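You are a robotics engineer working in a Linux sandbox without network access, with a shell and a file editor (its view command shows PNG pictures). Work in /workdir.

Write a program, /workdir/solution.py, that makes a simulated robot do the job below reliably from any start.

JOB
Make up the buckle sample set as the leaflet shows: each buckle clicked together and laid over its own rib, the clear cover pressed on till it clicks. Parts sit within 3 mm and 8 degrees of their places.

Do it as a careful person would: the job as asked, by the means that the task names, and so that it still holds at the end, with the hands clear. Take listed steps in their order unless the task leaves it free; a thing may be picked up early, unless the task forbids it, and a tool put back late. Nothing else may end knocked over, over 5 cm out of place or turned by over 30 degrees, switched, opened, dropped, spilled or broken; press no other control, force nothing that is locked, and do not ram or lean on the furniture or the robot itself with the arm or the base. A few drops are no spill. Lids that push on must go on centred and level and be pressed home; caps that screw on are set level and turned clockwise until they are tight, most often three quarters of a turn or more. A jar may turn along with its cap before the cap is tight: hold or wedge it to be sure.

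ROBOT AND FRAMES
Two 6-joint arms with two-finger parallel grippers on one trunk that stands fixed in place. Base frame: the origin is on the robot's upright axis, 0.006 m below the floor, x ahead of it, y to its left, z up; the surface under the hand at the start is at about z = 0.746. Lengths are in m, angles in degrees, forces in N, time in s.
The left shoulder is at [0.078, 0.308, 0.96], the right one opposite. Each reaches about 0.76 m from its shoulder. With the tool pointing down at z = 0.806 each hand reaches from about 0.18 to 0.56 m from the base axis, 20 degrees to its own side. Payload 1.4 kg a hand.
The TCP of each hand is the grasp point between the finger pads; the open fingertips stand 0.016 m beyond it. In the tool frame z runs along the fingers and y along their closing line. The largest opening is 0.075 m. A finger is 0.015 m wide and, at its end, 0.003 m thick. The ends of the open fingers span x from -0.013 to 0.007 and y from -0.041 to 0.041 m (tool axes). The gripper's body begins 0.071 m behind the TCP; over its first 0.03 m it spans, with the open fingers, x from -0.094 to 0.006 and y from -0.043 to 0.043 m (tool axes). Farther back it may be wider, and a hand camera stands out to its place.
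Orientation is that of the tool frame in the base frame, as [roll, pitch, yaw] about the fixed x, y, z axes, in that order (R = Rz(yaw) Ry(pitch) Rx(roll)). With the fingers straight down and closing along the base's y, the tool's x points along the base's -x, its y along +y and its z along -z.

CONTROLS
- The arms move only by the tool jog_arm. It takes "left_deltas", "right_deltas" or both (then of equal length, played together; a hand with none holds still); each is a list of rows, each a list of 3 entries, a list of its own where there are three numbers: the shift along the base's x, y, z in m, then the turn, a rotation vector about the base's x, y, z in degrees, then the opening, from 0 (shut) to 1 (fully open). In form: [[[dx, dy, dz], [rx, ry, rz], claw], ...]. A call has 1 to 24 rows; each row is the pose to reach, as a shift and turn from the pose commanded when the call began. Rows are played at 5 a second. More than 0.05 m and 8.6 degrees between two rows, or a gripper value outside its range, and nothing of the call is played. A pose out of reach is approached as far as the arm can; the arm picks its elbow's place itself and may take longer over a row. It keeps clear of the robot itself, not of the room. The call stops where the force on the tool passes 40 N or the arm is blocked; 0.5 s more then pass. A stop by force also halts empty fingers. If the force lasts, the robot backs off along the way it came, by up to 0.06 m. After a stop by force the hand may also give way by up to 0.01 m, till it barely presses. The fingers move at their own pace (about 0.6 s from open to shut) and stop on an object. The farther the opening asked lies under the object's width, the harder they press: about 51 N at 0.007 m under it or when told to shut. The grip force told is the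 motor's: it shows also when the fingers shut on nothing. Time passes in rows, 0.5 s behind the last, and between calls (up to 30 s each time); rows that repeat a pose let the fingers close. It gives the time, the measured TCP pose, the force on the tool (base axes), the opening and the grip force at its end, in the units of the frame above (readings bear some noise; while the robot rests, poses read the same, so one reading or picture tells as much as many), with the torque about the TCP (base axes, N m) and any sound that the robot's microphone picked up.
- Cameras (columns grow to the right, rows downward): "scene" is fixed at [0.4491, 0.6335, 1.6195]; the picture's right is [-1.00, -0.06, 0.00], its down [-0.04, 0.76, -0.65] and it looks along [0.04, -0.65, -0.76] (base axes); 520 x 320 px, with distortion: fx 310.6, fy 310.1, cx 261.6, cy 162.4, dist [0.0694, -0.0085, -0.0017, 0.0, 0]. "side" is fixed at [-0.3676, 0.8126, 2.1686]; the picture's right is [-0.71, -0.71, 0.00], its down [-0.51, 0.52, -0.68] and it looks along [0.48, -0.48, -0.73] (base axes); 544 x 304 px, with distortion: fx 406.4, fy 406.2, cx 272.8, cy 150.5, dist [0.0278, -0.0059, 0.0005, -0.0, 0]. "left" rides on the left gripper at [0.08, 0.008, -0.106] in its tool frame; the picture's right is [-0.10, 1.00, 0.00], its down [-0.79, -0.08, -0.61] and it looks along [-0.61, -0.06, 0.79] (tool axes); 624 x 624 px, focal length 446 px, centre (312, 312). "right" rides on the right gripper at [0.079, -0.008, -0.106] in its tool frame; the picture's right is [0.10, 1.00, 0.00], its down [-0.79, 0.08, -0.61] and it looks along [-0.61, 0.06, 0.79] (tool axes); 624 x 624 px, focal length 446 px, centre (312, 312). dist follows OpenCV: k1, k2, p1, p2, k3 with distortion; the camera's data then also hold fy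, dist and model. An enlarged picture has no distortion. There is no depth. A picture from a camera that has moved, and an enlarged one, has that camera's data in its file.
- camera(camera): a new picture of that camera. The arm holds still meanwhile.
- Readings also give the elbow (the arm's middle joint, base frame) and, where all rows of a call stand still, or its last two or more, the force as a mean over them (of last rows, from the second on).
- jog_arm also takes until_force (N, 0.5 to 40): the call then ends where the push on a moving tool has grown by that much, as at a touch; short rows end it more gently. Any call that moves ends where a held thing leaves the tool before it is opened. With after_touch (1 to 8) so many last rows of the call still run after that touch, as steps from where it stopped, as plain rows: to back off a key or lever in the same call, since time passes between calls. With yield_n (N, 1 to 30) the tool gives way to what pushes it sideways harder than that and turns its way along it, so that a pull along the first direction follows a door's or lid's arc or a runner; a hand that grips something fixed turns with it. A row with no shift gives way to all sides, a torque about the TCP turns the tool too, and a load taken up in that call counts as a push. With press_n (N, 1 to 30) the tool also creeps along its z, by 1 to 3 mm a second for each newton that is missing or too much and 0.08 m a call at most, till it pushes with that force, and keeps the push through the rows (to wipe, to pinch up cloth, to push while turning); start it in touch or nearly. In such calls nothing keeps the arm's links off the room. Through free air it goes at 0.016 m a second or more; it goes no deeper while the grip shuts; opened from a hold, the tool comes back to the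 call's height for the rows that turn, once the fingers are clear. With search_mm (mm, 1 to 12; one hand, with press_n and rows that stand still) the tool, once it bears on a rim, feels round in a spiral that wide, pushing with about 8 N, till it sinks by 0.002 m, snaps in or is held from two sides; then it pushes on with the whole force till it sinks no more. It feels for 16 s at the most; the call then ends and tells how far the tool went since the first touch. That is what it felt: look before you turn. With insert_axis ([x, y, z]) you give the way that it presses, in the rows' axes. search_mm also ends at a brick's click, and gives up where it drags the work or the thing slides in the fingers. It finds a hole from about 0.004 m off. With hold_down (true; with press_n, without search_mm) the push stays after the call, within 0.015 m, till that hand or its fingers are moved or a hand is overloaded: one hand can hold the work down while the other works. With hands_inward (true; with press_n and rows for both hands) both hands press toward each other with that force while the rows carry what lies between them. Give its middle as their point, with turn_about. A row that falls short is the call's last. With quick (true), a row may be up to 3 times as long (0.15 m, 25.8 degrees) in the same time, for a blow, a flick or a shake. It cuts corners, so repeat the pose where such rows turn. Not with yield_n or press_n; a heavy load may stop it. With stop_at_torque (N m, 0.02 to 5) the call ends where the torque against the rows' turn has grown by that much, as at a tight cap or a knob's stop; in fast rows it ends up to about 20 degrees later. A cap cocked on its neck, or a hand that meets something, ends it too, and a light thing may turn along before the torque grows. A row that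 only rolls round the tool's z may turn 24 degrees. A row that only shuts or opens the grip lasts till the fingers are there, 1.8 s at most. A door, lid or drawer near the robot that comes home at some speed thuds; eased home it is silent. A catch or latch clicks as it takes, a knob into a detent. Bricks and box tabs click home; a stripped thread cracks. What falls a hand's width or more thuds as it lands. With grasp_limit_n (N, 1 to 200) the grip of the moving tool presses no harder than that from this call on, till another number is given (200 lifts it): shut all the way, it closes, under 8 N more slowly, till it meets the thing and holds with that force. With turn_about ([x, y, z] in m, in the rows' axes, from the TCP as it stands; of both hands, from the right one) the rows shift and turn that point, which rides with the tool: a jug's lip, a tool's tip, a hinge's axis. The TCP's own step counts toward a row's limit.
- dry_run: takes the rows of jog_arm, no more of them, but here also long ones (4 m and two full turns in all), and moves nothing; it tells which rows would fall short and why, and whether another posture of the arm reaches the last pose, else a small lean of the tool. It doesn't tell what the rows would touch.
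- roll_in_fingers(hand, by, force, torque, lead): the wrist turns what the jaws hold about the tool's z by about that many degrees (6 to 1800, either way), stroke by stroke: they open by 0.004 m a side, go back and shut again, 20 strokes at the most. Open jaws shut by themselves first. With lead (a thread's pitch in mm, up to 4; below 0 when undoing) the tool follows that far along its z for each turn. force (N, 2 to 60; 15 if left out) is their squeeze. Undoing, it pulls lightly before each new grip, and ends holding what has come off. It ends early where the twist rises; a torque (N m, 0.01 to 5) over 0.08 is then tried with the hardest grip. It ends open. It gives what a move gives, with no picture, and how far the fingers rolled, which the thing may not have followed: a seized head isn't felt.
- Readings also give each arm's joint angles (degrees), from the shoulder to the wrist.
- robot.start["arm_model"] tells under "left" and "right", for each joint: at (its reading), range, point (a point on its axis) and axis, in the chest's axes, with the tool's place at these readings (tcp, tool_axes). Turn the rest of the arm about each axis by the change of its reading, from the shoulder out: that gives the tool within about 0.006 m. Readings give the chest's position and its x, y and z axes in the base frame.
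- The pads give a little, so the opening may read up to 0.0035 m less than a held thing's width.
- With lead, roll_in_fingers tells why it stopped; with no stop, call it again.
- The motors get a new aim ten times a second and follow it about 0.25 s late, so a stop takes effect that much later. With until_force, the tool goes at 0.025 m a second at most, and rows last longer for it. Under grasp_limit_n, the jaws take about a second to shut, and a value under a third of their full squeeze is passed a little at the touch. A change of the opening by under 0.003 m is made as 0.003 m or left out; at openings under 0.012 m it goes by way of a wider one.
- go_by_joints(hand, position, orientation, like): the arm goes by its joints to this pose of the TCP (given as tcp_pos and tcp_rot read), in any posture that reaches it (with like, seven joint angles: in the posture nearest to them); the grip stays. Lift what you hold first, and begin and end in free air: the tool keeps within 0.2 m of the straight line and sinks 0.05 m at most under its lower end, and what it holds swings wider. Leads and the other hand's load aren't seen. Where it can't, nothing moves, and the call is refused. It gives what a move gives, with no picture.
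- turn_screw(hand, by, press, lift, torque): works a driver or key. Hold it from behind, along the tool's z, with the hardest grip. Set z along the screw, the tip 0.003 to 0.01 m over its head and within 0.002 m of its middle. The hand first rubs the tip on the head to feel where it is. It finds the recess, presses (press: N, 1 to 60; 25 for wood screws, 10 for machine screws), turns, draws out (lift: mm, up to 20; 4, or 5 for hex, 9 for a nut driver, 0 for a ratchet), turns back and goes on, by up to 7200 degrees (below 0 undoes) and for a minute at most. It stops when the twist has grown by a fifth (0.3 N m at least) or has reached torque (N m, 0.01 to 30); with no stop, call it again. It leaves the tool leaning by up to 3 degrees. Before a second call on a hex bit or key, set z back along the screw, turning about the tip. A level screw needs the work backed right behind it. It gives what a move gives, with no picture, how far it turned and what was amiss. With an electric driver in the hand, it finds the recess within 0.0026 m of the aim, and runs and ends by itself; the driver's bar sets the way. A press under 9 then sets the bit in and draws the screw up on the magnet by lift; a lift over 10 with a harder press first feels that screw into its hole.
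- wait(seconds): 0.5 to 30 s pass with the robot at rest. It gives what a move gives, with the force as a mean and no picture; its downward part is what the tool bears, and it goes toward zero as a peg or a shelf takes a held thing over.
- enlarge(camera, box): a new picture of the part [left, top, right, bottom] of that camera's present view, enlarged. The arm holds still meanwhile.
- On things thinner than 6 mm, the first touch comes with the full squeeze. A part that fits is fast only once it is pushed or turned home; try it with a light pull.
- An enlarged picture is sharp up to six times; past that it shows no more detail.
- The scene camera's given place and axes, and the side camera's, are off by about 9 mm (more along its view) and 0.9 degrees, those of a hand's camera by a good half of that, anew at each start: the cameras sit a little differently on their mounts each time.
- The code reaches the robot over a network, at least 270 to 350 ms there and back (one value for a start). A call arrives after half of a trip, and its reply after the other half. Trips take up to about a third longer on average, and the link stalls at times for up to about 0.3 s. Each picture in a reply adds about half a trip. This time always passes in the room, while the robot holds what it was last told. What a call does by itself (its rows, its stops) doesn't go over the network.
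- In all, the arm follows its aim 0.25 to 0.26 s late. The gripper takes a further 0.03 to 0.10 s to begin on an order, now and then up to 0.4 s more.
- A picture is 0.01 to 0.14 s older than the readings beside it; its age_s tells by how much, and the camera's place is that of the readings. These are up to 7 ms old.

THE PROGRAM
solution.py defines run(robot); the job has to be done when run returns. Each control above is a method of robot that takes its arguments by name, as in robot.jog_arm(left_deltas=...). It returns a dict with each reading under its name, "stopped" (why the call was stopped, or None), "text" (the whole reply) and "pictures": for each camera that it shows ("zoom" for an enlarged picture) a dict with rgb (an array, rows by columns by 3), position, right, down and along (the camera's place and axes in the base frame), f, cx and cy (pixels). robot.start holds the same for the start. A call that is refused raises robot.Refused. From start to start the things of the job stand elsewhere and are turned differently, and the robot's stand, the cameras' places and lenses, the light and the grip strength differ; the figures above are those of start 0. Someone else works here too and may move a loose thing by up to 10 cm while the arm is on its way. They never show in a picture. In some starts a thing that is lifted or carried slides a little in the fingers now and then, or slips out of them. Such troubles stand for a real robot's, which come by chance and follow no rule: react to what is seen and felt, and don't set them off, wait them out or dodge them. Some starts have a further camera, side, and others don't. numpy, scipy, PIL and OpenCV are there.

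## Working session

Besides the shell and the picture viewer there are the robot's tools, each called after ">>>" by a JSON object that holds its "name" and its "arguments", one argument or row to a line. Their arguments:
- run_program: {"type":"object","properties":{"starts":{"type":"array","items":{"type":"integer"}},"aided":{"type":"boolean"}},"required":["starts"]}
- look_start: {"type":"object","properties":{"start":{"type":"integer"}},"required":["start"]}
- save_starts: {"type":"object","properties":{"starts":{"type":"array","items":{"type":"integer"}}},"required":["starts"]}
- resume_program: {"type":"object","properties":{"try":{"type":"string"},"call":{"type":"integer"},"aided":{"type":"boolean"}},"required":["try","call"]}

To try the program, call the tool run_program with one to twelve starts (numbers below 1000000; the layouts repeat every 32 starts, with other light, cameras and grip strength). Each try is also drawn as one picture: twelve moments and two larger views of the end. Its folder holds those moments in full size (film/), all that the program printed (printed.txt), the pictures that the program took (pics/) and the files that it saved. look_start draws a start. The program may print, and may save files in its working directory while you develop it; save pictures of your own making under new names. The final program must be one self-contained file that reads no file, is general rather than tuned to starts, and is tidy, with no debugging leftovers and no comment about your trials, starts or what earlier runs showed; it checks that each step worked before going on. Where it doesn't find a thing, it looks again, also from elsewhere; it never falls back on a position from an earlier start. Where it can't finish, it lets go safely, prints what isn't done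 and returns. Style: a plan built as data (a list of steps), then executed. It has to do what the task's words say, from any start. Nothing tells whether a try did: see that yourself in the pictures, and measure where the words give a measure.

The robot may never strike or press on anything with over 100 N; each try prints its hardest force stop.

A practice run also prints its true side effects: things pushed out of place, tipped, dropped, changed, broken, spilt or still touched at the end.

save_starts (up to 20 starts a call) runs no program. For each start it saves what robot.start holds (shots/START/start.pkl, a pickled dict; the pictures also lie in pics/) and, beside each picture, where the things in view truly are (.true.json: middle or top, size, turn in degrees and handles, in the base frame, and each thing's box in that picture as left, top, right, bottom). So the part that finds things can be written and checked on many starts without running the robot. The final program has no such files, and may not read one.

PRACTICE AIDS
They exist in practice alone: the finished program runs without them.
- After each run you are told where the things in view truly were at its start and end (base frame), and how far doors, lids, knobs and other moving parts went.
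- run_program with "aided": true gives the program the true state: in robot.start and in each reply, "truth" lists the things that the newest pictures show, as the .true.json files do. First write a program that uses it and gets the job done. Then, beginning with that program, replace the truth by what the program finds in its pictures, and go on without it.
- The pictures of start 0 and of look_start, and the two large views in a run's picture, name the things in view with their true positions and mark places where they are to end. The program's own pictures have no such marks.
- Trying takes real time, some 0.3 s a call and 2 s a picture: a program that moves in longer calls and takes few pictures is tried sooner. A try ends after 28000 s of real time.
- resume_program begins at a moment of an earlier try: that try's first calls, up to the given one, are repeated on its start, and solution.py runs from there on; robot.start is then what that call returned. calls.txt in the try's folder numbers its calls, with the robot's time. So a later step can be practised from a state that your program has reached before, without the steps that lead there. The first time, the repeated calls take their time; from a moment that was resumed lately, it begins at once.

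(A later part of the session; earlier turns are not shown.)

```bash
cd /workdir && cat src/g_hands.py src/h_job.py
```

```text
# ---------------------------------------------------------------- taking and setting down

class Hands:
    """Moves things about on the table."""

    def __init__(self, bench, eyes):
        self.bench, self.eyes = bench, eyes

    def obstacles(self, thing):
        """What the hand has to keep clear of when it takes this thing."""
        return [other for other in self.bench.others(thing) if not thing.rides(other)]

    def direct(self, thing, grasps, goal):
        """The first of these grasps with which the thing can also be set at its goal."""
        steepest = 36 if thing is self.bench.base else 16
        for grasp, yaw in itertools.product(grasps, range(0, 360, thing.period)):
            if (grasp.grip.fine and grasp.tilt <= steepest and grasp.arm.hand in thing.hands
                    and self.bench.admits(grasp.arm, goal @ rz(yaw) @ grasp.held, grasp.opening, [], 8)):
                return grasp

    def handy(self, thing, X):
        """Whether a hand that may set the thing in its seat reaches it at this pose."""
        return any(leeway(hand, X @ hold(*grip[:4], 8)) > 4
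                   for hand in thing.hands for grip in thing.grips if grip.fine)

    def free_poses(self, thing, goal):
        """Where the thing could be laid on the table, those on the way to its goal first."""
        bench, here, there = self.bench, thing.spot, apply(goal, thing.middle)
        spots = [np.array([x, y, bench.z]) for x in range(260, 580, 30) for y in range(-450, 451, 30)]
        choices = sorted(itertools.product(spots, range(-150, 181, 30)), key=lambda choice:
                         norm(choice[0] - here) + 1.5 * norm(choice[0] - there) + abs(choice[1]))
        poses = (thing.at(spot, yaw_of(goal) + yaw) for spot, yaw in choices)
        return (X for X in poses if bench.is_free(thing, X))

    def choose(self, thing, goal, aside=False):
        """A grasp for the thing and, unless it serves at the goal too, where to take a new hold."""
        bench, things = self.bench, self.bench.others(thing)
        grasps = bench.grasps(thing, footing(thing.pose), self.obstacles(thing), thing.steepest)
        if not aside and self.direct(thing, grasps, goal):
            return self.direct(thing, grasps, goal), None
        first = {(grasp.arm, grasp.grip): grasp for grasp in grasps[::-1]}
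        grasps = [grasp for grasp in grasps if first[grasp.arm, grasp.grip] is grasp][:4]
        stops = ((grasp, X) for X in self.free_poses(thing, goal) for grasp in grasps
                 if bench.admits(grasp.arm, X @ grasp.held, grasp.opening + 10, things, 8))
        nearest = None, None
        for grasp, X in itertools.islice(stops, 600 * bool(grasps)):
            nearest = nearest if nearest[0] else (grasp, X)
            if aside or self.handy(thing, X) and self.direct(thing, bench.grasps(thing, X, things, 8), goal):
                return grasp, X
        return nearest

    def fetch(self, thing, goal):
        """Gets a thing into a hand that can set it at its goal, and tells which."""
        for _ in range(8):
            grasp, stop = self.choose(thing, goal)
            if grasp is None:
                self.free(thing)
            elif self.take(thing, grasp):
                if stop is None:
                    return grasp.arm
                self.set_down(thing, stop)
        raise Trouble(f"the {thing.name} could not be brought within reach")

    def free(self, thing):
        """Drags a thing nearer or, failing that, makes room for the hand round it."""
        bench = self.bench
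        if not thing.carrier and self.drag(thing):
            return
        for other in sorted(bench.in_the_way(thing, thing.pose, 150), key=lambda t: t.distance(thing.spot)):
            laden = other is bench.base and any(t.carrier is other for t in bench.things)
            if not laden and self.move_aside(other):
                return
        thing.found = False
        raise Trouble(f"there is no way to take the {thing.name}")

    def strokes(self, arm, thing):
        """Poses with the shut fingers' tips on top of a thing, each with a free way toward the robot."""
        bench, others = self.bench, self.bench.others(thing)
        top = heading(arm.hand, apply(thing.pose, (*thing.grips[0][:2], thing.high[2] + 2)))
        for length, tilt, roll, veer in itertools.product((120, 60), range(30, 66, 5), (-95, 95),
                                                          (0, -25, 25, -50, 50)):
            T = top @ ry(-tilt) @ rz(roll) @ DOWN @ shift(1, 0, -TIP)
            ways = [shift(*-far * (top @ rz(veer))[:3, 0]) for far in range(0, length + 1, 20)]
            if (all(bench.admits(arm, way @ T, 0, others, 6) for way in ways)
                    and not any(bench.in_the_way(thing, way @ thing.pose, 12) for way in ways[1:])
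                    and bench.on_table(thing, ways[-1] @ thing.pose)):
                yield T, ways[-1]

    def drag(self, thing):
        """Draws a thing over the table with the fingertips, and tells whether there was a way to."""
        arm, expected = self.bench.nearest_arm(thing.spot), thing.spot
        T, way = next(self.strokes(arm, thing), (None, None))
        if T is None:
            return False
        arm.opening = 0
        self.bench.go(arm, arm.over(T, 45) @ shift(z=-30))
        self.eyes.locate(arm, thing)
        if norm(thing.spot - expected) < 25:
            T = shift(*thing.spot - expected) @ T
            arm.slide(arm.over(T, 15))
            arm.land(T, 15, touch=True)
            pressed = arm.over(arm.pose, -14)
            arm.follow(arm.line(arm.pose, pressed, 5) + arm.line(pressed, way @ pressed, 8))
            arm.slide(arm.over(way @ T, 45))
            thing.put(way @ thing.pose)
            arm.slide(arm.pose @ shift(z=-30))
            self.eyes.locate(arm, thing)
        return True

    def tow(self, housing, goal):
        """Slides the base to a pose by a housing that sits on its rib."""
        bench, base = self.bench, self.bench.base
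        way = shift(z=(base.pose - goal)[2, 3]) @ goal @ inv(level(base.pose))
        grasps = [grasp for grasp in bench.grasps(housing, level(housing.pose), self.obstacles(housing), 10)
                  if bench.admits(grasp.arm, way @ housing.pose @ grasp.held, grasp.opening, [])]
        if not grasps:
            raise Trouble("there is no way to move the base")
        if self.take(housing, grasps[0]):
            arm = housing.carrier
            arm.slide(way @ arm.pose, 6)
            base.put(goal)
            self.let_go(housing)
            self.eyes.locate(arm, housing)

    def move_aside(self, thing):
        """Lays a thing on a free place, and tells whether there was a way to take it."""
        grasp, stop = self.choose(thing, thing.pose, aside=True)
        if grasp and self.take(thing, grasp):
            self.set_down(thing, stop)
        return grasp is not None

    def take(self, thing, grasp):
        """Looks at a thing from close by and takes it, unless it lies otherwise than planned."""
        bench, arm, expected = self.bench, grasp.arm, thing.pose
        arm.opening = OPEN
        bench.go(arm, arm.over(footing(thing.pose) @ grasp.approach, 35) @ shift(z=-15))
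        self.eyes.locate(arm, thing)
        T = footing(thing.pose) @ grasp.approach
        if (norm(offset(expected, thing.pose)) > 30
                or not bench.admits(arm, T, grasp.opening, self.obstacles(thing), 2)):
            return False
        arm.opening = grasp.opening
        arm.slide(arm.over(T, 18))
        arm.land(T, 18)
        arm.grip(0)
        if abs(arm.width + 1 - grasp.grip.width) > 2.5:
            if grasp.tilt > 30:
                thing.steepest = grasp.tilt - 8
            raise Trouble(f"the fingers missed the {thing.name}")
        along, _, deeper = offset(T, arm.pose)[:3]
        thing.put(arm.pose @ inv(grasp.held @ shift(along, 0, deeper)), arm)
        self.eyes.check_load(arm.look(), arm)
        return True

    def set_down(self, thing, X):
        arm = thing.carrier
        self.bench.go(arm, arm.over(X @ inv(thing.place), 10))
        arm.dip(shift(z=-4) @ X, thing.place)
        self.let_go(thing)

    def put_aside(self, thing):
        """Lays a held thing on the nearest free place or, failing one, on what lies under it."""
        bench, arm = self.bench, thing.carrier
        poses = (X for X in self.free_poses(thing, thing.pose)
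                 if bench.admits(arm, X @ inv(thing.place), OPEN, bench.others(thing), 10))
        self.set_down(thing, next(poses, thing.at((*thing.spot[:2], bench.z), yaw_of(thing.pose))))

    def let_go(self, thing):
        arm = thing.carrier
        self.eyes.settle(thing, thing.pose)
        arm.grip(arm.width + 24)
        arm.slide(arm.over(arm.pose, 25), 8)
        arm.grip(OPEN)
# ---------------------------------------------------------------- the job

class Job:
    """The steps that make up the set, and the checks that tell whether they are done."""

    def __init__(self, robot):
        self.bench = Bench(robot)
        self.eyes = Eyes(robot, self.bench)
        self.hands = Hands(self.bench, self.eyes)
        self.upset = False
        self.jammed, self.clicked, self.inspected = set(), set(), set()

    def across(self, X, y, z, arms=None):
        """The arm and the pose that best close the fingers along a buckle at X, round its y."""
        choices = [(arm, hold(0, y, z, yaw, 7)) for arm in arms or self.bench.arms for yaw in (0, 180)]
        return max(choices, key=lambda c: min(leeway(c[0].hand, X @ c[1]), 20) - 10 * c[0].parked)

    def suits(self, X, spare):
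        """Whether the arms can do all their work on a base at X, with that much to spare."""
        bench = self.bench
        return bench.on_table(bench.base, X) and all(
            bench.admits(bench.arms[0], X @ b.seat @ hold(0, b.slot_y, 3, 90, 0), OPEN, [], spare)
            and self.suits_tongue(X, b, spare) for b in BUCKLES)

    def suits_tongue(self, X, b, spare):
        """Whether the right hand comes down on a tongue's seat from the side, clear of the housing."""
        T = X @ b.seat @ hold(0, -b.prongs - 16, 3, 90, 0)
        ahead = np.degrees(np.arcsin(heading("right", T[:3, 3])[:3, 0] @ X[:3, 1]))
        return ahead < 16 - spare and self.bench.admits(self.bench.arms[1], T, OPEN, [], max(spare, 10))

    def base_is_ready(self):
        bench, base = self.bench, self.bench.base
        if any(map(bench.is_seated, bench.housings.values())):
            return all(self.suits_tongue(base.pose, b, 0) or self.gap(b) < np.inf for b in BUCKLES)
        return self.suits(base.pose, 8) and not bench.in_the_way(base, base.pose, 15)

    def draw_base(self):
        """Clears a place where both arms can work on the base, and sets it down there."""
        bench, base = self.bench, self.bench.base
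        steps = itertools.product(range(-40, 121, 10), range(-200, 201, 10), range(-30, 31, 5))
        poses = (shift(365 + x, y, bench.z) @ rz(yaw - 130) for x, y, yaw in sorted(steps, key=norm))
        goal = min(itertools.islice((X for X in poses if self.suits(X, 14)), 60),
                   key=lambda X: len(bench.in_the_way(base, X, 25)), default=None)
        if goal is None:
            raise Trouble("there is no room to work in")
        bench.site.put(goal)
        for thing in bench.in_the_way(base, goal, 25):
            self.hands.move_aside(thing)
        bench.site.found = False
        handles = sorted(filter(bench.is_seated, bench.housings.values()), key=lambda t: abs(t.seat[0, 3]))
        if bench.in_the_way(base, goal, 20):
            raise Trouble("the place for the base is not free")
        if handles:
            self.hands.tow(handles[0], goal)
        else:
            arm = self.hands.fetch(base, goal)
            self.hands.set_down(base, goal)
            self.eyes.locate(arm, base)

    def watch(self, arm):
        view = arm.look()
        self.eyes.check_base(view)
        self.eyes.check_load(view, arm)

    def lay(self, thing, lip, gate, hover, within):
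        """Lowers a thing into its seat, and tells which arm holds it there.

        Coming down from `hover`, it has to be in line at the height `gate`, or it stays on the `lip`.
        """
        bench, host = self.bench, thing.host
        arm = self.hands.fetch(thing, bench.seat(thing))
        seat = max((thing.seat @ rz(yaw) for yaw in range(0, 360, thing.period)),
                   key=lambda X: leeway(arm.hand, host.pose @ X @ inv(thing.place)))

        def at(height):
            return host.pose @ seat @ shift(z=height)

        bench.go(arm, arm.over(at(gate) @ inv(thing.place), hover - gate + 3))
        error = np.eye(4)
        for doubt in (1.2, 4, 2, 6):
            for _ in range(5):
                self.watch(arm)
                if arm.inch(error @ at(gate), thing.place, within, hover - gate) == 0:
                    break
            for depth in (1, 3, 5):
                arm.dip(at(-depth), thing.place)
                self.watch(arm)
                height = apply(inv(at(0)) @ thing.pose, thing.underside)[:, 2].min()
                if not 1.2 < height < lip - 3:
                    break
            error = self.depth_error(arm, at(0 if height < lip - 3 else lip), doubt)
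            if height < lip - 3 and (np.abs(offset(error @ at(0), thing.pose)[:2]) < 2.2).all():
                return arm
            arm.dip(at(max(hover + 2, height + 8)), thing.place)
        raise Trouble(f"the {thing.name} does not go into its seat")

    def depth_error(self, arm, rest, doubt):
        """How far off, up to `doubt`, the camera sees a held thing, given that it rests at this height."""
        thing = self.bench.load(arm)
        point = apply(thing.pose, [0, thing.grips[0].y, 0])
        sight = point - (arm.pose @ arm.mount)[:3, 3]
        return shift(*sight / sight[2] * np.clip(apply(inv(rest), point)[2], -doubt, doubt))

    def leave(self, arm, thing):
        self.hands.let_go(thing)
        self.eyes.locate(arm, thing)

    def lay_housing(self, b):
        housing, lip = self.bench.housings[b], b.rib_height
        self.leave(self.lay(housing, lip, lip, lip + 7, (0.5, 0.5, 1, 1.2, 1.2, 0.8)), housing)

    def tips(self, b):
        """Shift and turn of a tongue's tips from the mouth of its housing."""
        return offset(self.bench.housings[b].pose, self.bench.tongues[b].pose @ shift(y=b.prongs))

    def swing(self, arm, b, depth):
        """By the first joint alone, brings the tips of a held tongue that deep into the housing."""
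        angle = (depth - self.tips(b)[1]) / jacobian(arm.hand, arm.joints, self.bench.tongues[b].place)[1, 0]
        arm.follow(np.linspace(arm.joints, arm.joints + angle * SWIVEL, 8)[1:])
        self.watch(arm)

    def strays(self):
        """The tongues and the cover, where they lie on the base otherwise than they should."""
        bench = self.bench
        loose = [bench.cover] * (bench.cover not in self.clicked)
        loose += [tongue for b, tongue in bench.tongues.items() if self.gap(b) == np.inf]
        return [thing for thing in loose if thing.carrier is bench.base]

    def clear_base(self):
        """Takes a stray thing off the base; a tongue is first drawn out of its housing."""
        thing = self.strays()[0]
        for b in (b for b in BUCKLES if self.bench.tongues[b] is thing):
            x, y, *_, yaw = self.tips(b)
            self.jammed.discard(b)
            if abs(x) < 15 and -5 < y < b.length and abs(yaw) < 30:
                arm = self.hands.fetch(thing, thing.pose)
                self.swing(arm, b, -9)
                return self.leave(arm, thing) if self.tips(b)[1] > 0 else self.hands.put_aside(thing)
        if not self.hands.move_aside(thing):
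            self.hands.free(thing)

    def lay_tongue(self, b):
        """Sets a tongue before its housing and swings its tips in."""
        tongue = self.bench.tongues[b]
        arm = self.lay(tongue, b.height - 2.5, 0, b.height + 4, (0.8, 1.2, 1, 1, 0.8, 1.2))
        for depth in (12, 12, -7):
            self.swing(arm, b, depth)
            if self.tips(b)[1] > 4:
                return self.leave(arm, tongue)
        raise Trouble(f"the {tongue.name} does not enter its housing")

    def gap(self, b):
        """How far a tongue still has to slide into its housing; endless if it is not lined up."""
        tongue = self.bench.tongues[b]
        if b in self.clicked:
            return 0
        if b in self.jammed or tongue.carrier is not self.bench.base or not tongue.found:
            return np.inf
        x, y, z, *angles = self.tips(b)
        slack = 2.5 if y > 4 else 1                 # once inside, the housing guides it
        lined_up = -6 < y < b.prongs + 5 and max(abs(x) / 2.5, abs(z) / 3, norm(angles) / 9) < slack
        return b.prongs - y if lined_up and abs(angles[2]) < 8 else np.inf

    def push_tongue(self, b):
        """Slides a tongue into its housing with the back of a finger, by opening the hand."""
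        bench, tongue = self.bench, self.bench.tongues[b]
        arm, G = self.across(level(tongue.pose), -b.FRAME - 9, b.height / 2 + 0.5)
        arm.opening = OPEN
        bench.go(arm, arm.over(level(tongue.pose) @ shift(y=45) @ G, 35))
        self.eyes.locate(arm, tongue.host, tongue)
        if self.gap(b) == np.inf:
            raise Trouble(f"the {tongue.name} is not lined up")
        gap = self.gap(b)
        stroke = min(gap + 2, OPEN / 2)
        arm.opening, T = 0, level(tongue.pose) @ G
        for _ in range(5):
            arm.slide(arm.over(T, 22))
            arm.land(T, 20)
            if arm.pose[2, 3] > T[2, 3] - 2:        # any lower, the finger would push the deck
                break
        arm.grip(2 * stroke, rows=12)
        tongue.put(tongue.pose @ shift(y=stroke - 4), bench.base)
        self.hover_to_click(b)
        if self.gap(b) > max(gap - 4, 9):
            self.jammed.add(b)

    def hover_to_click(self, b):
        bench, housing, tongue = self.bench, self.bench.housings[b], self.bench.tongues[b]
        arm, G = self.across(level(housing.pose), (b.length - 10) / 2, b.height - 6)
        arm.opening = OPEN
        bench.go(arm, arm.over(level(housing.pose) @ shift(y=-8) @ G, 30))
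        self.eyes.locate(arm, housing, tongue)
        return arm

    def click(self, b):
        """Squeezes a buckle shut, one finger in the tongue's window and one behind the housing."""
        arm, housing = self.hover_to_click(b), self.bench.housings[b]
        if self.gap(b) > 9:
            raise Trouble(f"the {b.colour} tongue is not far enough in")
        near, far = -self.gap(b) - 11.5, b.length + 5
        T = level(housing.pose) @ self.across(level(housing.pose), (near + far) / 2, b.height - 5, [arm])[1]
        arm.opening = min(far - near, OPEN)
        arm.slide(arm.over(T, 14))
        arm.land(T, 12, touch=True)
        arm.clicked = False
        arm.grip(0)
        if arm.clicked:
            self.clicked.add(b)
            self.bench.tongues[b].put(housing.pose @ shift(y=-0.5), housing)
        arm.grip(arm.width + 10)
        arm.slide(arm.over(arm.pose, 25), 8)
        if b not in self.clicked:
            raise Trouble(f"the {b.colour} buckle did not click")

    def inspect(self):
        """Sees how the housings lie on their ribs, from where the cover will be set on."""
        bench, arm, housings = self.bench, self.bench.arms[1], self.bench.housings.values()
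        arm.opening = OPEN
        bench.go(arm, arm.over(level(bench.base.pose) @ hold(0, 20, KNOB, 90, 0), 40))
        self.eyes.locate(arm, *housings)
        if all(map(bench.is_seated, housings)):
            self.inspected = {*housings, *self.clicked}

    def press_cover(self):
        """Lowers the cover round the deck and presses it down, harder each time, till it clicks."""
        cover = self.bench.cover
        lip = DECK - cover.seat[2, 3]
        arm = self.lay(cover, lip, lip, 29, (0.9, 0.6, 1, 1.2, 0.8, 0.4))
        arm.clicked = False
        for force in (14, 21, 26, 30, 30):
            if not arm.clicked:
                arm.press(force)
        arm.press(1)
        if not arm.clicked:
            raise Trouble("the cover did not click")
        self.clicked.add(cover)
        self.hands.let_go(cover)

    def recover(self):
        """After a mishap, lays down whatever a hand still holds and lifts the hands clear."""
        bench = self.bench
        for arm in bench.arms:
            thing = bench.load(arm)
            if thing:
                arm.grip(0)
            if thing and arm.width > 2.5:
                self.hands.put_aside(thing)
            elif not arm.parked:
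                if thing:
                    thing.put(thing.at((*thing.spot[:2], bench.z), yaw_of(thing.pose)))
                    thing.found = False
                arm.grip(arm.width + 12)
                arm.slide(shift(z=30) @ arm.pose)
        if bench.cover not in self.clicked:
            self.inspected.clear()
        self.upset = False


Step = namedtuple("Step", "title action is_done")
MOST_STEPS, MOST_FAILURES = 150, 6


def make_plan(job):
    bench, eyes = job.bench, job.eyes
    plan = [
        Step("let go safely", job.recover, lambda: not job.upset),
        Step("find the base", partial(eyes.survey, [bench.base]), lambda: bench.base.found),
        Step("calibrate the arms", eyes.calibrate, lambda: eyes.calibrated),
        Step("map the table", eyes.map_table, lambda: len(bench.edges) > 0),
        Step("find the parts", partial(eyes.survey, bench.things), lambda: all(t.found for t in bench.things)),
        Step("clear the base", job.clear_base, lambda: not job.strays()),
        Step("draw the base near", job.draw_base, job.base_is_ready)]
    for b in BUCKLES:
        plan.append(Step(f"lay the {b.colour} housing over its rib", partial(job.lay_housing, b),
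                         partial(bench.is_seated, bench.housings[b])))
    plan.append(Step("check the housings", job.inspect, lambda: len(job.inspected) > 0))
    for b in BUCKLES:
        plan += [
            Step(f"line up the {b.colour} tongue", partial(job.lay_tongue, b), lambda b=b: job.gap(b) < np.inf),
            Step(f"push the {b.colour} tongue in", partial(job.push_tongue, b), lambda b=b: job.gap(b) < 9),
            Step(f"click the {b.colour} buckle shut", partial(job.click, b), lambda b=b: b in job.clicked)]
    return plan + [
        Step("check the buckles", job.inspect, lambda: job.inspected >= set(BUCKLES)),
        Step("press the cover on", job.press_cover, lambda: bench.cover in job.clicked),
        Step("take the hands away", bench.withdraw, lambda: all(arm.parked for arm in bench.arms))]


def execute(plan, job, errors):
    """Carries out the first step that is not done, over and over, till none is left or one keeps failing."""
    failures = Counter()
    for _ in range(MOST_STEPS):
        step = next((step for step in plan if not step.is_done()), None)
        if step is None or failures[step.title] >= MOST_FAILURES:
            return
        try:
            step.action()
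        except errors as trouble:
            print(f"{step.title}: {trouble}")
            job.upset = True
        failures[step.title] += not step.is_done()


def run(robot):
    job, errors = Job(robot), (Trouble, robot.Refused)
    plan = make_plan(job)
    execute(plan, job, errors)
    execute([plan[0], plan[-1]], job, errors)
    undone = [step.title for step in plan if not step.is_done()]
    print("Not done: " + "; ".join(undone) if undone else "The set is made up.")
```

```bash
cd /workdir && cat src/f_eyes.py src/e_bench.py
```

```text
# ---------------------------------------------------------------- looking

GOOD = 0.6                                          # the least score of a fit that is believed
VIEWPOINTS = [(-90, 10, 0), (-30, -5, 20), (30, 30, -20), (90, 10, 0),  # roll, tilt, lean
              (60, 0, 10), (0, 20, -10), (-60, 20, -15)]


def best(fits):
    return max(fits, key=lambda fit: fit.merit * fit.score)


def refit(view, shape, X, spread, screens, starts=((0, 0),)):
    """The best fit of a shape that lies near to the pose X."""
    return best(Fit(view, shape, X @ shift(*start), spread, (5, 3, 2, 1, 1), screens, X) for start in starts)


def viewpoint(arm, spot, distance, roll=0, tilt=0, lean=0):
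    """A pose from which the hand's camera shows the spot, tilted further where reach needs it."""
    back = shift(*-arm.mount[:3, 3] - distance * unit(np.array([-0.4, 0, 0.92])))
    for tilted in range(tilt, 60, 5):
        T = heading(arm.hand, spot) @ ry(-tilted) @ rx(lean) @ rz(roll) @ DOWN @ back
        if leeway(arm.hand, T) > 5:
            break
    return T


class Eyes:
    """Keeps the bench's picture of where things are up to date."""

    def __init__(self, robot, bench):
        self.robot, self.bench, self.calibrated = robot, bench, False
        self.stand_off = 240                        # grows, so that no calibration repeats another
        self.cameras = {name: camera_pose(picture) for name, picture in robot.start["pictures"].items()
                        if name not in SIDE}

    def screens(self, thing):
        """What may hide this thing's edges or show behind them: parts in hand or on the base, and the ribs."""
        base = self.bench.base
        screens = [(t.shape.solids, t.pose) for t in self.bench.parts
                   if t is not thing and t.found and t.carrier]
        return screens + [(base.shape.solids[2:], base.pose)] * (thing is not base)

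    def room_view(self, name, point=None, radius=None):
        return take_view(self.robot, name, self.cameras[name], point, radius)

    def lookouts(self, lost):
        """One way after another to look at the table: the room's cameras, then the hands'."""
        bench = self.bench
        bench.withdraw()
        for name in sorted(self.cameras):
            yield partial(self.room_view, name)
        places = [(bench.nearest_arm(t.spot), t.spot, 260, roll) for t in lost for roll in (-50, 50)]
        for reach, way, arm in itertools.product((480, 620, 340), (0, -35, 25), bench.arms):
            places.append((arm, shoulder(arm.hand) + reach * rz(way * SIDE[arm.hand])[:3, 0], 340, 0))
        for arm, spot, distance, roll in places:
            T = viewpoint(arm, np.r_[spot[:2], bench.z], distance, roll)
            if bench.admits(arm, T, OPEN, []):
                arm.opening = OPEN
                bench.go(arm, T)
                yield arm.look

    def survey(self, things):
        """Looks round till all these things are found."""
        for look in self.lookouts([t for t in things if not t.found and t.place is not None]):
            self.spot(look, look(), things)
            if all(thing.found for thing in things):
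                return
        raise Trouble("not to be seen: " + ", ".join(t.name for t in things if not t.found))

    def spot(self, look, view, things):
        """Tries the shapes of missing things wherever a view shows their colour."""
        bench = self.bench
        charts = {height: Chart(view, bench.z + height) for height in (9, KNOB - 5)}
        for colour in dict.fromkeys(t.colour for t in things):
            spots = charts[KNOB - 5 if colour == "blue" else 9].spots(colour, 16)
            for spot in sorted(spots, key=lambda spot: bench.inland(spot) < 5)[:6]:
                missing = [t for t in things if t.colour == colour and not t.found]
                if not missing:
                    break
                spot = self.footing_of(view, spot)
                zoom = look(spot, missing[0].radius + 50)
                fits = {t: self.search(zoom, t, spot) for t in bench.things if t.colour == colour}
                if missing[0] in bench.parts and any(GOOD <= fits[t].score < 0.85 for t in missing):
                    fits.update({t: self.search(zoom, t, spot) for t in bench.parts if t not in fits})
                middles = {t: apply(fit.pose, t.middle) for t, fit in fits.items()}
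                for thing in missing:
                    rivals = [fits[t].score for t in fits if norm(middles[t] - middles[thing]) < 20]
                    if fits[thing].score >= max(GOOD, *rivals):
                        self.settle(thing, fits[thing].pose)

    def footing_of(self, view, spot):
        """What a thing stands on that seems to be at this spot over the table: the table or the deck."""
        base, sight = self.bench.base, spot - view.eye
        foot = np.r_[spot[:2], self.bench.z]
        on_deck = foot + sight / sight[2] * DECK
        return on_deck if base.found and base.distance(on_deck) < -5 else foot

    def search(self, view, thing, spot, yaws=None):
        """The best fit near a spot; where a thing was lost, it may also lie propped on others."""
        base = self.bench.base
        near = partial(search, view, thing, spot, screens=self.screens(thing), yaws=yaws)
        height = 4 if self.calibrated or view.eye[2] > self.bench.z + 500 else 20
        fit = near(48 if thing is base else 22, (30, 30, height, 3, 3, 10))
        lost = thing is not base and thing.place is not None and not thing.found
        if lost and fit.score < 0.85 and norm(spot - thing.spot) < 150:
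            propped = best(near(30, (30, 30, 10, 12, 12, 10), guise=guise) for guise in thing.fallen)
            fit = fit.unless(propped) if propped.score > 0.82 else fit
        return fit

    def rested(self, view, thing, X):
        """The pose refined for a thing that lies flat on the deck, if it does."""
        base = self.bench.base
        deck = base.pose @ shift(z=DECK)
        local = inv(deck) @ X
        if slope_of(local) > 6 or abs(local[2, 3]) > 4 or base.distance(X[:3, 3]) > 0:
            return X
        return Fit(view, thing.shape, X, (10, 10, 0.1, 0.1, 0.1, 10), (1.5, 1, 1), self.screens(thing),
                   deck @ level(shift(z=-local[2, 3]) @ local)).pose

    def settle(self, thing, X):
        """Notes where a thing lies, and whether on the base."""
        base = self.bench.base
        on_base = thing is not base and base.distance(apply(X, thing.underside)).min() < -4
        thing.put(X, base if on_base else None)

    def fit_base(self, view):
        """The base in a view of a hand that is not calibrated yet."""
        base = self.bench.base
        fits = [self.search(view, base, base.spot, yaw_of(base.pose) + np.arange(-12, 13, 3))]
        if fits[0].score < 0.65:
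            spots = Chart(view, self.bench.z + 9).spots("white", 2)
            fits += [self.search(view, base, spot - (0, 0, 9)) for spot in spots]
        return best(fits + [Fit(view, base.shape, best(fits).pose @ rz(yaw) @ shift(x, y),
                                (30, 30, 20, 5, 5, 10), (12, 8, 5, 3, 2, 1, 1))
                            for yaw, x, y in itertools.product((0, 180), (-18, 0, 18), (-7, 0, 7))])

    def calibrate(self):
        """Finds the joints' true angles, and the base, from four views of it with each hand."""
        bench, base, sightings, counts = self.bench, self.bench.base, [], Counter()
        base.found, self.stand_off = False, self.stand_off + 10
        for arm, angles in itertools.product(bench.arms, VIEWPOINTS):
            T = viewpoint(arm, base.spot, self.stand_off, *angles)
            if counts[arm] == 4 or not bench.admits(arm, T, OPEN, []):
                continue
            bench.go(arm, T)
            view = arm.look()
            arm.fit_mount(view)
            fit = self.fit_base(view)
            if fit.score < 0.8 or fit.count < 200:
                continue
            sighting = arm, arm.reading, inv(view.camera) @ fit.pose
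            biases, X, misfit = solve_biases(sightings + [sighting], fit.pose)
            counts[arm if misfit < 5 else "odd"] += 1
            if misfit < 5:
                sightings.append(sighting)
                base.place, bench.z = X, X[2, 3]
                for each in bench.arms:
                    each.bias = biases[each.hand]
            elif misfit > 15 or counts["odd"] > 1:
                raise Trouble("the views of the base do not agree")
        if min(counts[arm] for arm in bench.arms) < 3:
            raise Trouble("too few views show the base")
        base.found = self.calibrated = True

    def map_table(self):
        """Corrects the aim of the room's cameras by the base, and finds the table's outline."""
        bench, base, points = self.bench, self.bench.base, []
        bench.withdraw()
        for name, camera in self.cameras.items():
            fit = search(self.room_view(name, base.spot, 190), base, base.spot, 72, (30, 30, 4, 1, 1, 5),
                         [], yaw_of(base.pose) + np.arange(-3, 4))
            if fit.score > 0.5:
                axis = np.cross(*(unit(X[:3, 3] - camera[:3, 3]) for X in (fit.pose, base.pose)))
                camera[:3, :3] = Rotation.from_rotvec(axis).as_matrix() @ camera[:3, :3]
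            for view in (View(self.robot.start["pictures"][name], camera), self.room_view(name)):
                points.append(Chart(view, bench.z).table(base.spot))
        points.append(apply(base.pose, 1.5 * base.underside)[:, :2])
        bench.edges = ConvexHull(np.vstack(points)).equations

    def landmarks(self):
        """The base's edges or, under the cover, whose walls mimic them, the parts that lie on it."""
        bench, base = self.bench, self.bench.base
        laid = {t: inv(base.pose) @ t.pose for t in bench.parts if t.found and t.rides(base)}

        def but(thing):
            return [(t.shape.solids, X) for t, X in laid.items() if t is not thing]

        if bench.cover.carrier and len(laid) > 3:
            ribs = base.shape.solids[2:], np.eye(4)
            return Group([(t.shape, X, [ribs, *but(t)]) for t, X in laid.items()])
        ribs = [(rib_shape(b), np.eye(4), but(t)) for b, t in bench.housings.items() if bench.is_seated(t)]
        return Group([(base.shape, np.eye(4), but(base)), *ribs], base.shape.hue)

    def check_base(self, view):
        bench, base, cover = self.bench, self.bench.base, self.bench.cover
        shape, screens = self.landmarks(), [(t.shape.solids, t.pose) for t in map(bench.load, bench.arms) if t]
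        X, spread = level(base.pose), (15, 15, 12, 0.8, 0.8, 4)
        X[2, 3] = np.clip(X[2, 3], bench.z - 3, bench.z + 3)
        fit = refit(view, shape, X, spread, screens, itertools.product((0, -6, 6), repeat=2))
        if fit.score < (0.5 if cover.carrier else 0.7):
            fit = best([fit, search(view, base, X[:3, 3], 24, spread, self.screens(base),
                                    yaw_of(X) + np.arange(-12, 13, 3))])
        base.found = fit.score > 0.5 and abs(fit.pose[2, 3] - bench.z) < 8
        if not base.found:
            raise Trouble("the base is not where it was")
        base.put(fit.pose)

    def check_load(self, view, arm):
        """Sees how the thing in a hand sits between the fingers, where it may have slid."""
        thing = self.bench.load(arm)
        fit_from = partial(Fit, view, thing.shape, screens=self.screens(thing))
        fit = fit_from(thing.pose, (2, 2, 2, 1, 1, 1), (1.5, 1, 1))
        if fit.score < 0.9:
            pads = inv(thing.place) @ shift(z=TIP - 5)
            slid = [thing.pose @ pads @ shift(x, 0, z) @ ry(pitch) @ inv(pads)
                    for x, z, pitch in itertools.product((-4, 0, 4), (-2, 3), (-12, 0, 12))]
            fit = fit.unless(best(fit_from(X, (6, 8, 8, 8, 8, 4), (3, 2, 1, 1)) for X in slid))
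        if fit.score < 0.5:
            raise Trouble(f"the {thing.name} is not held as it was")
        thing.put(fit.pose, arm)

    def locate(self, arm, *things):
        """Finds things that should be lying under the hand."""
        base, view = self.bench.base, arm.look()
        if things[0].rides(base):
            self.check_base(view)
        for thing in (thing for thing in things if thing is not base):
            thing.found = False
            fit = refit(view, thing.shape, footing(thing.pose), (15, 15, 8, 1.5, 1.5, 10),
                        self.screens(thing))
            for yaws in (yaw_of(thing.pose) + np.arange(-16, 17, 4), None):
                if fit.score < 0.8:
                    fit = fit.unless(self.search(view, thing, thing.spot, yaws))
            if fit.score > (0.4 if norm(offset(thing.pose, fit.pose)) < 6 else GOOD):
                self.settle(thing, self.rested(view, thing, fit.pose))
            else:
                self.spot(arm.look, view, [thing])
            if not thing.found:
                raise Trouble(f"the {thing.name} is not where it was")


def solve_biases(sightings, guess):
    """The joint biases and the base's pose that fit all sightings, and the worst one's misfit."""
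    def unpack(p):
        return {"left": p[:6], "right": p[6:12]}, shift(*p[12:15]) @ rz(p[15])

    def seen(sighting, bias):
        arm, q, in_camera = sighting
        return forward(arm.hand, q + bias) @ arm.mount @ in_camera

    def misses(p):
        biases, X = unpack(p)
        return np.array([w @ offset(X, seen(s, biases[s[0].hand])) for w, s in zip(weights, sightings)])

    weights = []
    for sighting in sightings:
        play = np.array([offset(seen(sighting, 0), seen(sighting, d)) for d in 0.2 * np.eye(6)])
        weights.append(inv(np.linalg.cholesky(play.T @ play + np.diag([.3, .3, .5, .3, .3, .15]) ** 2)))
    p = least_squares(lambda p: np.r_[misses(p).ravel(), p[:12] / 2],
                      np.r_[np.zeros(12), guess[:3, 3], yaw_of(guess)], loss="soft_l1").x
    return *unpack(p), np.abs(misses(p)).max()
# ---------------------------------------------------------------- the bench

PLATFORM = 175.0                                    # the hand keeps ahead of the robot's platform

# `approach` and `held` are the tool's pose on the thing before and after the fingers square it up.
Grasp = namedtuple("Grasp", "arm grip tilt opening approach held")


class Bench:
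    """The table, the things on it, and the room that they leave to the arms."""

    def __init__(self, robot):
        self.arms = []
        self.arms += [Arm(robot, hand, self.arms) for hand in SIDE]
        self.base = make_base()
        self.cover = make_cover(self.base)
        self.housings = {b: make_housing(b, self.base) for b in BUCKLES}
        self.tongues = {b: make_tongue(b, self.housings[b]) for b in BUCKLES}
        self.parts = [*self.housings.values(), *self.tongues.values()]
        self.things = [self.base, *self.parts, self.cover]
        self.site = make_base()                     # the place that is kept free for the base
        self.z = 744.0                              # the table's height, until it is measured
        self.edges = np.zeros((0, 3))               # the table's outline

    def others(self, *things):
        """The things seen so far, except these and what rides on them."""
        return [t for t in self.things if t.place is not None and not any(map(t.rides, things))]

    def nearest_arm(self, spot):
        return min(self.arms, key=lambda arm: norm(spot - shoulder(arm.hand)))

    def load(self, arm):
        return next((t for t in self.things if t.carrier is arm), None)

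    def seat(self, thing):
        """The pose in which a thing belongs on its host, the way round that is nearest."""
        X = thing.host.pose @ thing.seat
        turned = yaw_of(inv(X) @ thing.pose)
        return X @ rz(turned - wrap(turned, thing.period))

    def is_seated(self, thing):
        if thing.carrier is not self.base or not thing.found:
            return False
        return (np.abs(offset(self.seat(thing), thing.pose)) < (3.5, 3.5, 4, 6, 6, 8)).all()

    def headroom(self, points, things, margin):
        """How far these points lie over the table and over the things within `margin` of them."""
        tops = np.full(len(points), self.z)
        for thing in things:
            near = thing.distance(points) < margin
            tops[near] = np.maximum(tops[near], thing.spot[2] + thing.high[2])
        return (points[:, 2] - tops).min()

    def inland(self, points):
        """How far these points keep from the table's edges."""
        return -(points[..., :2] @ self.edges[:, :2].T + self.edges[:, 2]).max(initial=-np.inf)

    def on_table(self, thing, X):
        return self.inland(apply(X, 0.8 * thing.underside + 0.2 * thing.middle)) > 20

    def in_the_way(self, thing, X, gap):
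        """The things that would lie nearer than that to a thing at this pose."""
        points = apply(X, thing.underside)
        return [other for other in self.others(thing) if other.distance(points).min() < gap]

    def is_free(self, thing, X):
        return (self.on_table(thing, X) and not self.in_the_way(thing, X, 25)
                and not (self.site.found and self.site.distance(apply(X, thing.underside)).min() < 35))

    def admits(self, arm, T, opening, things, spare=4):
        """Whether the arm reaches this pose with its hand clear of these things."""
        if leeway(arm.hand, T) < spare:
            return False
        aim = forward(arm.hand, arm.aim_for(inverse(arm.hand, T)))
        points, aimed = (apply(X, hand_points(opening)) for X in (T, aim))
        points[:, 2] = np.maximum(points[:, 2], self.z + 1)
        return (min(points[:, 0].min() + 10, aimed[:, 0].min()) > PLATFORM + spare
                and self.headroom(points, things, 4) > 0)

    def grasps(self, thing, X, things, steepest):
        """The ways to take a thing that lies at X among these things, the more upright first.

        The hand comes down on an arc, so the fingers need room to drift as they pass the thing's sides.
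        """
        found = []
        for skew, arm, grip in itertools.product((0, 12, -12), self.arms, thing.grips):
            if skew and len(found) > 2:
                break
            for tilt in range(0, steepest + 1, 2):
                G = hold(*grip[:3], grip.yaw + skew, tilt)
                spare = leeway(arm.hand, X @ G)
                drift = offset(X @ G, arm.over(X @ G, 11))[1] if spare > 4 else np.inf
                for gap in (gap for gap in (24, 12) if gap > abs(drift) + 5):
                    opening = min(grip.width + gap + abs(skew) / 2, OPEN)
                    approach = G @ shift(y=-drift / 2)
                    if self.admits(arm, X @ approach, opening, things):
                        cost = tilt + (abs(skew) + abs(drift)) / 2 + abs(grip.x) / 10 + 4 * arm.parked
                        cost -= 0.6 * min(spare, 20) + gap / 2 + 8 * grip.fine
                        found.append((cost, Grasp(arm, grip, tilt, opening, approach, hold(*grip[:4], tilt))))
                        break
        return [grasp for _, grasp in sorted(found, key=lambda entry: entry[0])]

    def go(self, arm, goal):
        """Takes a hand to a pose over whatever lies on the way, with the other arm out of it."""
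        for other in self.arms:
            if other is not arm:
                self.park(other)
        self.cross(arm, goal)

    def cross(self, arm, goal):
        load = self.load(arm)
        points = hand_points(max(arm.opening, arm.width))
        if load:
            points = np.vstack([points, apply(load.place, load.underside)])
        things = self.others(load)
        arm.travel(goal, 18 + max(T[2, 3] - self.headroom(apply(T, points), things, 25)
                                  for T in [arm.pose] + arm.route(goal)))

    def park(self, arm):
        if not arm.parked:
            self.cross(arm, shift(*shoulder(arm.hand)) @ rz(35 * SIDE[arm.hand]) @ shift(245, 0, -60) @ DOWN)
            arm.parked = True

    def withdraw(self):
        for arm in self.arms:
            self.park(arm)
```

```bash
cd /workdir && cat src/d_arm.py; cat lg.sh rs.sh mk.sh; cat exp/o.py; cat rl.py
```

```text
# ---------------------------------------------------------------- one arm

OPEN = 75.0
FRICTION = np.array([0.47, 1.8, 0.85, 1.2, 0.87, 1.0])      # how far each joint trails its aim
BREAKAWAY = np.array([1.0, 2.4, 1.3, 1.5, 1.2, 1.4])        # how far the aim leads before it stirs
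SCATTER = np.array([0.1, 0.3, 0.15, 0.1, 0.08, 0.1])        # how much a tap's step varies
LEAN = np.array([0.32, 0.0, 0.0, 0.6, 0.5, 0.55])           # takes up the gears' play on one side
SAG = np.array([0.0, 0.4, 0.1, 0.0, 0.0, 0.0])
SWIVEL, SHOULDER, ELBOW = np.eye(6)[:3]


class Trouble(Exception):
    """A step did not go as planned."""


class Arm:
    """Moves one arm by its joints and takes pictures with its camera.

    The joints stick, so a fine move has two parts: short taps bring the tool onto the arc along
    which the shoulder alone lowers it to its goal, and then only the shoulder moves.
    """

    def __init__(self, robot, hand, pair):
        self.robot, self.hand, self.pair = robot, hand, pair
        self.bias = np.zeros(6)                     # true minus read joint angles
        self.shortfall = 0.4                        # how far the shoulder stops short on its way down
        self.opening, self.adrift, self.parked, self.clicked = OPEN, True, False, False
        self.note(robot.start)
        self.aim, self.threshold = self.reading, np.tile(1.25 * BREAKAWAY, (2, 1))
        view = View(robot.start["pictures"][hand])
        self.given_mount = inv(self.pose) @ view.camera
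        self.mount, self.mount_score = self.given_mount, 0.5
        self.fit_mount(view)

    def note(self, reply):
        self.reply = reply
        angles, sign = reply[self.hand + "_joint angles"], -SIDE[self.hand]
        q = np.array([sign * angles[0], angles[1], angles[3], angles[4],
                      sign * (90 - angles[5]), sign * angles[6]])
        J = jacobian(self.hand, q)[:3]              # the position is read finer than the angles
        rest = apply(inv(forward(self.hand, q)), 1000 * np.array(reply[self.hand + "_tcp_pos"]))
        self.reading = q + J.T @ np.linalg.solve(J @ J.T + 16 * np.eye(3), rest)
        self.width = 1000 * reply[self.hand + "_width"]
        self.force = np.array(reply[self.hand + "_contact_force"])
        self.clicked |= bool(re.search("heard.*(snap|click)", reply["text"]))

    @property
    def joints(self):
        return self.reading + self.bias

    @property
    def pose(self):
        return forward(self.hand, self.joints)

    def aim_for(self, q):
        return np.clip(q - self.bias - SAG, JOINT_MIN - 7 * ELBOW + 1, JOINT_MAX - 1)

    def jog(self, rows, **options):
        self.note(self.robot.jog_arm(**{self.hand + "_deltas": rows}, **options))

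    def play(self, path, first_opening=None):
        """Aims at these joint angles in turn; from `first_opening`, the fingers move by degrees."""
        aims = [self.aim]
        for q in path:
            aim = self.aim_for(q)
            step = offset(forward(self.hand, aims[-1]), forward(self.hand, aim))
            parts = int(max(norm(step[:3]) / 46, norm(step[3:]) / 8)) + 1
            aims += list(np.linspace(aims[-1], aim, parts + 1)[1:])
        openings = iter(np.linspace(first_opening or self.opening, self.opening, len(aims) - 1) / OPEN)
        for first in range(1, len(aims), 24):
            start, rows = forward(self.hand, self.aim), []
            for aim in aims[first:first + 24]:
                T = forward(self.hand, aim)
                rows.append([((T - start)[:3, 3] / 1000).tolist(),
                             untwist(T @ inv(start))[3:].tolist(), float(next(openings))])
            self.jog(rows)
            self.aim, self.parked = aim, False
            if self.reply["stopped"] or "out of reach" in self.reply["text"]:
                self.cast_off()
                break
        if self.reply["stopped"]:
            raise Trouble(self.reply["stopped"])

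    def press(self, force):
        """Pushes along the fingers with this force, which stays on."""
        self.jog([[[0, 0, 0], [0, 0, 0], self.opening / OPEN]] * 18, press_n=force)
        self.cast_off()

    def cast_off(self):
        """Notes that the robot has set the aims of both arms to about where they are."""
        for arm in self.pair:
            arm.note(self.reply)
            arm.aim, arm.adrift = arm.reading, True

    def anchor(self):
        """In free air, gives the arm a known aim again after a stop or a press."""
        aim, T = self.reading, forward(self.hand, self.reading)
        angles = Rotation.from_matrix(T[:3, :3]).as_euler("xyz", degrees=True)
        self.note(self.robot.go_by_joints(
            hand=self.hand, position=(T[:3, 3] / 1000).tolist(), orientation=angles.tolist(),
            like=list(self.reply[self.hand + "_joint angles"])))
        self.aim, self.adrift = aim, False

    def follow(self, path):
        """Leads each joint's aim by its friction, so that the arm itself goes along this path."""
        aims, lead, turned = [], np.zeros(6), self.joints
        for q in path:
            moves = np.abs(q - turned) > 0.25
            lead, turned = np.where(moves, np.sign(q - turned), lead), np.where(moves, q, turned)
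            aims.append(q + lead * FRICTION)
        self.play(aims + aims[-1:] * 2 + [path[-1] + LEAN] * 2)

    def line(self, start, goal, pace):
        step = offset(start, goal)
        shares = eased(max(norm(step[:3]) / pace, norm(step[3:]) / 5))
        return [inverse(self.hand, start @ twist(step * s)) for s in shares]

    def slide(self, goal, pace=12):
        self.follow(self.line(self.pose, goal, pace))

    def route(self, goal):
        """Poses on a straight way to the goal that bends only to keep off the shoulder."""
        q0, q1 = self.joints, inverse(self.hand, goal)
        a, b = (T[:3, 3] - shoulder(self.hand) for T in (self.pose, goal))
        poses, nearest = [], min(norm(a[:2]), norm(b[:2]), 330)
        for s in eased(max(norm(b - a) / 36, np.abs(q1 - q0).max() / 7)):
            p = a + s * (b - a)
            p[:2] *= max(nearest / norm(p[:2]), 1)
            poses.append(pose(forward(self.hand, q0 + s * (q1 - q0))[:3, :3], p + shoulder(self.hand)))
        return poses

    def travel(self, goal, floor):
        """Goes up, over and down to the goal, crossing with the TCP no lower than `floor`."""
        def raised(T):
            return shift(z=max(floor - T[2, 3], 0)) @ T
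        path = self.line(self.pose, raised(self.pose), 18) if self.pose[2, 3] < floor - 5 else []
        if self.adrift:
            ahead = shift(15 * (self.pose[0, 3] < 330)) @ raised(self.pose)
            self.follow(path + self.line(raised(self.pose), ahead, 18))
            self.anchor()
            path = []
        path += [inverse(self.hand, raised(T)) for T in self.route(goal)]
        if goal[2, 3] < floor:
            path += self.line(raised(goal), goal, 18)
        self.follow(path)
        if (np.abs(self.reading - self.aim_for(path[-1])) > 2.5 * BREAKAWAY).any():
            self.adrift = True
            raise Trouble(f"the {self.hand} arm did not arrive")

    def over(self, goal, height):
        """The pose about that high on the shoulder's arc through the goal."""
        arm_length = norm((goal[:3, 3] - shoulder(self.hand))[:2]) - 20
        return forward(self.hand, inverse(self.hand, goal) - SHOULDER * np.degrees(height / arm_length))

    def dipped(self, goal, point):
        """The posture in which the shoulder alone has brought `point` to the goal's height."""
        q = self.joints
        for _ in range(2):
            z0, z1 = ((forward(self.hand, q + d * SHOULDER) @ point)[2, 3] for d in (0, 0.1))
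            q[1] += 0.1 * (goal[2, 3] - z0) / (z1 - z0)
        return q

    def dip(self, goal, point):
        """Moves by the shoulder alone till `point` is at the goal's height or rests on something."""
        q = self.dipped(goal, point)
        q[1] += self.shortfall * (q[1] > self.joints[1])
        self.follow(np.linspace(self.joints, q, int(2 * abs(q[1] - self.joints[1])) + 3)[1:])

    def tap(self, step):
        """Moves joints by small angles, each with one short pulse of its aim."""
        q, way, size = self.joints, np.sign(step), np.minimum(np.abs(step), 0.6)
        index = (way > 0).astype(int), np.arange(6)
        pulse = way * np.minimum(self.threshold[index] + 2 * size, 2.8 * BREAKAWAY)
        rest = q - 0.2 * LEAN
        path = [rest]
        for group in np.array([[0, 0, 1, 0, 1, 1], [1, 1, 0, 1, 0, 0]]):
            if (group * way).any():
                path += [rest + group * pulse, rest - 0.3 * group * way * BREAKAWAY, rest]
        self.play(path + [q + (1 + SWIVEL) / 2 * way * size + LEAN] * 2)
        went = (self.joints - q) * way
        change = np.clip(size - went + 0.1 * (went < 0.05), -0.25, 0.25) * np.abs(way)
        self.threshold[index] = np.clip(self.threshold[index] + change, 0.5 * BREAKAWAY, 2.5 * BREAKAWAY)

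    def inch(self, goal, point, within, height):
        """Brings `point`, a pose in the tool's frame, onto the shoulder's arc through the goal.

        It stays about `height` over the goal. Tells how many moves brought it `within` the limits, if any.
        """
        for moves in range(12):
            q = self.dipped(goal, point)
            miss = offset(forward(self.hand, q) @ point, goal)
            too_high = (self.pose @ point)[2, 3] - goal[2, 3] - height
            if np.abs(miss / within).max() < 1 and too_high < 12:
                return moves
            step = best_tap(jacobian(self.hand, q, point) / np.c_[list(within)], miss / within)
            if np.abs(step).max() > 1.4 and moves % 3 == 0:
                self.slide(self.over(goal @ inv(point), height + 3))
            elif too_high < -4 or too_high > 8:
                self.dip(shift(z=height + 1 + (moves if too_high < 0 else 0)) @ goal, point)
            else:
                self.tap(step)
        return None

    def land(self, goal, height, touch=False):
        """Brings the empty tool down to a pose from about that high over it, or till it may `touch`."""
        upright = shift(*goal[:3, 3])
        point = inv(goal) @ upright
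        limits = (2, 2, 1, 2.5, 2.5, 3), (3.5, 3.5, 1, 4, 4, 5)
        if all(self.inch(upright, point, within, height) is None for within in limits):
            raise Trouble(f"the {self.hand} hand does not come to its place")
        for _ in range(4):
            self.dip(upright, point)
            short = (self.dipped(upright, point) - self.joints)[1]
            if not touch:
                self.shortfall = np.clip(self.shortfall + np.clip(short / 2, -0.25, 0.25), 0, 0.9)
            if self.pose[2, 3] < goal[2, 3] + (4.5 if touch else 2):
                return
        if self.pose[2, 3] > goal[2, 3] + 7:
            raise Trouble(f"the {self.hand} hand has come down on something")

    def grip(self, opening, rows=0):
        """Moves the fingers, and eases off whatever the hand was pressing on."""
        self.opening = min(opening, OPEN)
        self.play([self.joints + LEAN] * (rows or 5), rows and self.width + 6)

    def fit_mount(self, view):
        """Finds where the camera truly sits on the hand, from the fingers in its view."""
        fit = Fit(view.bare(), finger_shape(self.width), view.camera @ inv(self.given_mount),
                  (6, 4, 6, 0.3, 0.3, 0.3), (12, 8, 5, 3, 2, 1, 1))
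        if fit.score > self.mount_score:
            self.mount, self.mount_score = inv(fit.pose) @ view.camera, fit.score

    def look(self, point=None, radius=None):
        return take_view(self.robot, self.hand, self.pose @ self.mount, point, radius,
                         [(hand_solids(self.width), self.pose)])


def best_tap(J, miss):
    """The joint steps that make up most of a miss across the shoulder's arc with least scatter."""
    across = np.eye(6) - np.outer(J[:, 1] / J[2, 1], np.eye(6)[2])
    choices = []
    for used in list(itertools.product((0, 1), (0,), *[(0, 1)] * 4))[1:]:
        A = across @ J * used
        step = np.linalg.solve(A.T @ A + 0.05 * np.eye(6), A.T @ across @ miss)
        rest = np.abs(across @ miss - A @ step)
        cost = rest @ rest + np.sum((A * SCATTER) ** 2) + 0.1 * sum(used)
        choices.append((cost + 30 * max(rest.max() - 0.8, 0), step))
    return min(choices, key=lambda choice: choice[0])[1]
#!/bin/bash
# lg.sh RUN FROM TO [grep]
awk -F'[][ ]+' -v a=$2 -v b=$3 '$2>=a && $2<=b' /workdir/runs/$1/log.txt | grep -E "${4:-.}" | sed 's/  */ /g' | cut -c1-${W:-170}
# rs.sh RUN CALL : dev build for resuming
cd /workdir; ./st.sh runs/$1/state_$2.pkl; ./mk.sh exp/state.py ${3:-exp/o.py} exp/trace.py
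#!/bin/bash
# mk.sh [exp files]: solution.py = src/*.py + experiment
cd /workdir; python3 - "$@" <<'P'
import sys,glob
open('solution.py','w').write('\n\n'.join(open(f).read().strip('\n')+'\n' for f in sorted(glob.glob('src/*.py'))+sys.argv[1:]))
compile(open('solution.py').read(),'solution.py','exec')
P
MOST_FAILURES=4
# offline replay of locate: rl.py RUN(S)  (uses 'locate' lines of printed.txt)
from crop import *
import re,types
def bench_of(d):
    b=Bench.__new__(Bench); b.arms=[]; b.base=make_base(); b.cover=make_cover(b.base)
    b.housings={k:make_housing(k,b.base) for k in BUCKLES}; b.tongues={k:make_tongue(k,b.housings[k]) for k in BUCKLES}
    b.parts=[*b.housings.values(),*b.tongues.values()]; b.things=[b.base,*b.parts,b.cover]; b.site=make_base(); return b
B=bench_of(None); BT={t.name:t for t in B.things}
def setup(f):
    v,d=rview(f); st=d['state']; B.z=st['z']
    arms={h:types.SimpleNamespace(hand=h,pose=a[0],width=a[1],look=lambda *k:v) for h,a in st['arms'].items()}
    for t in B.things: t.place=None; t.carrier=None; t.found=False
    for n,(X,c,found) in st['things'].items(): BT[n].put(X,BT.get(c) or arms.get(c)); BT[n].found=found
    E=Eyes.__new__(Eyes); E.bench=B; E.calibrated=True
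    arm=min(arms.values(),key=lambda a:norm(a.pose[:3,3]-v.eye)); arm.mount=inv(arm.pose)@v.camera; B.arms=list(arms.values())
    return v,d,E,arm
def where(t):
    if t.seat is not None and B.base.distance(t.spot)<30: return 'seat'+str(offset(B.seat(t),t.pose).round(1))
    return str(np.r_[t.spot[:2],t.spot[2]-B.z,yaw_of(t.pose),slope_of(t.pose)].round(1))
if __name__=='__main__':
  for run_ in sys.argv[1:]:
    last=0
    for l in open(f'runs/{run_}/log.txt'):
        m=re.search(r'locate . v(\d+) (.*)',l)
        if not m: continue
        try: v,d,E,arm=setup(f'runs/{run_}/v{m[1]}.pkl')
        except FileNotFoundError: continue
        if v.f>500: continue
        names=[n for n in re.findall(r'([a-z][a-z ]+):\d',m[2])]; names=[n for n in names if n!='base'] or ['base']
        sc={}; _i=Fit.__init__
        def fi(s,view,shape,*a,**k): _i(s,view,shape,*a,**k); sc[id(s.pose)]=s
        Fit.__init__=fi; t0=time.time()
        try: E.locate(arm,*[BT[n] for n in names]); r=''
        except Trouble as e: r=str(e)
        Fit.__init__=_i
        def s(t): F=Fit(v,t.shape,t.pose,(1,)*6,(),E.screens(t)); return f'{F.score:.2f}/{F.count}'
        print(run_,m[1],*[f'{n} {s(BT[n])} {where(BT[n])}' for n in names],r,f'{time.time()-t0:.1f}s')
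```

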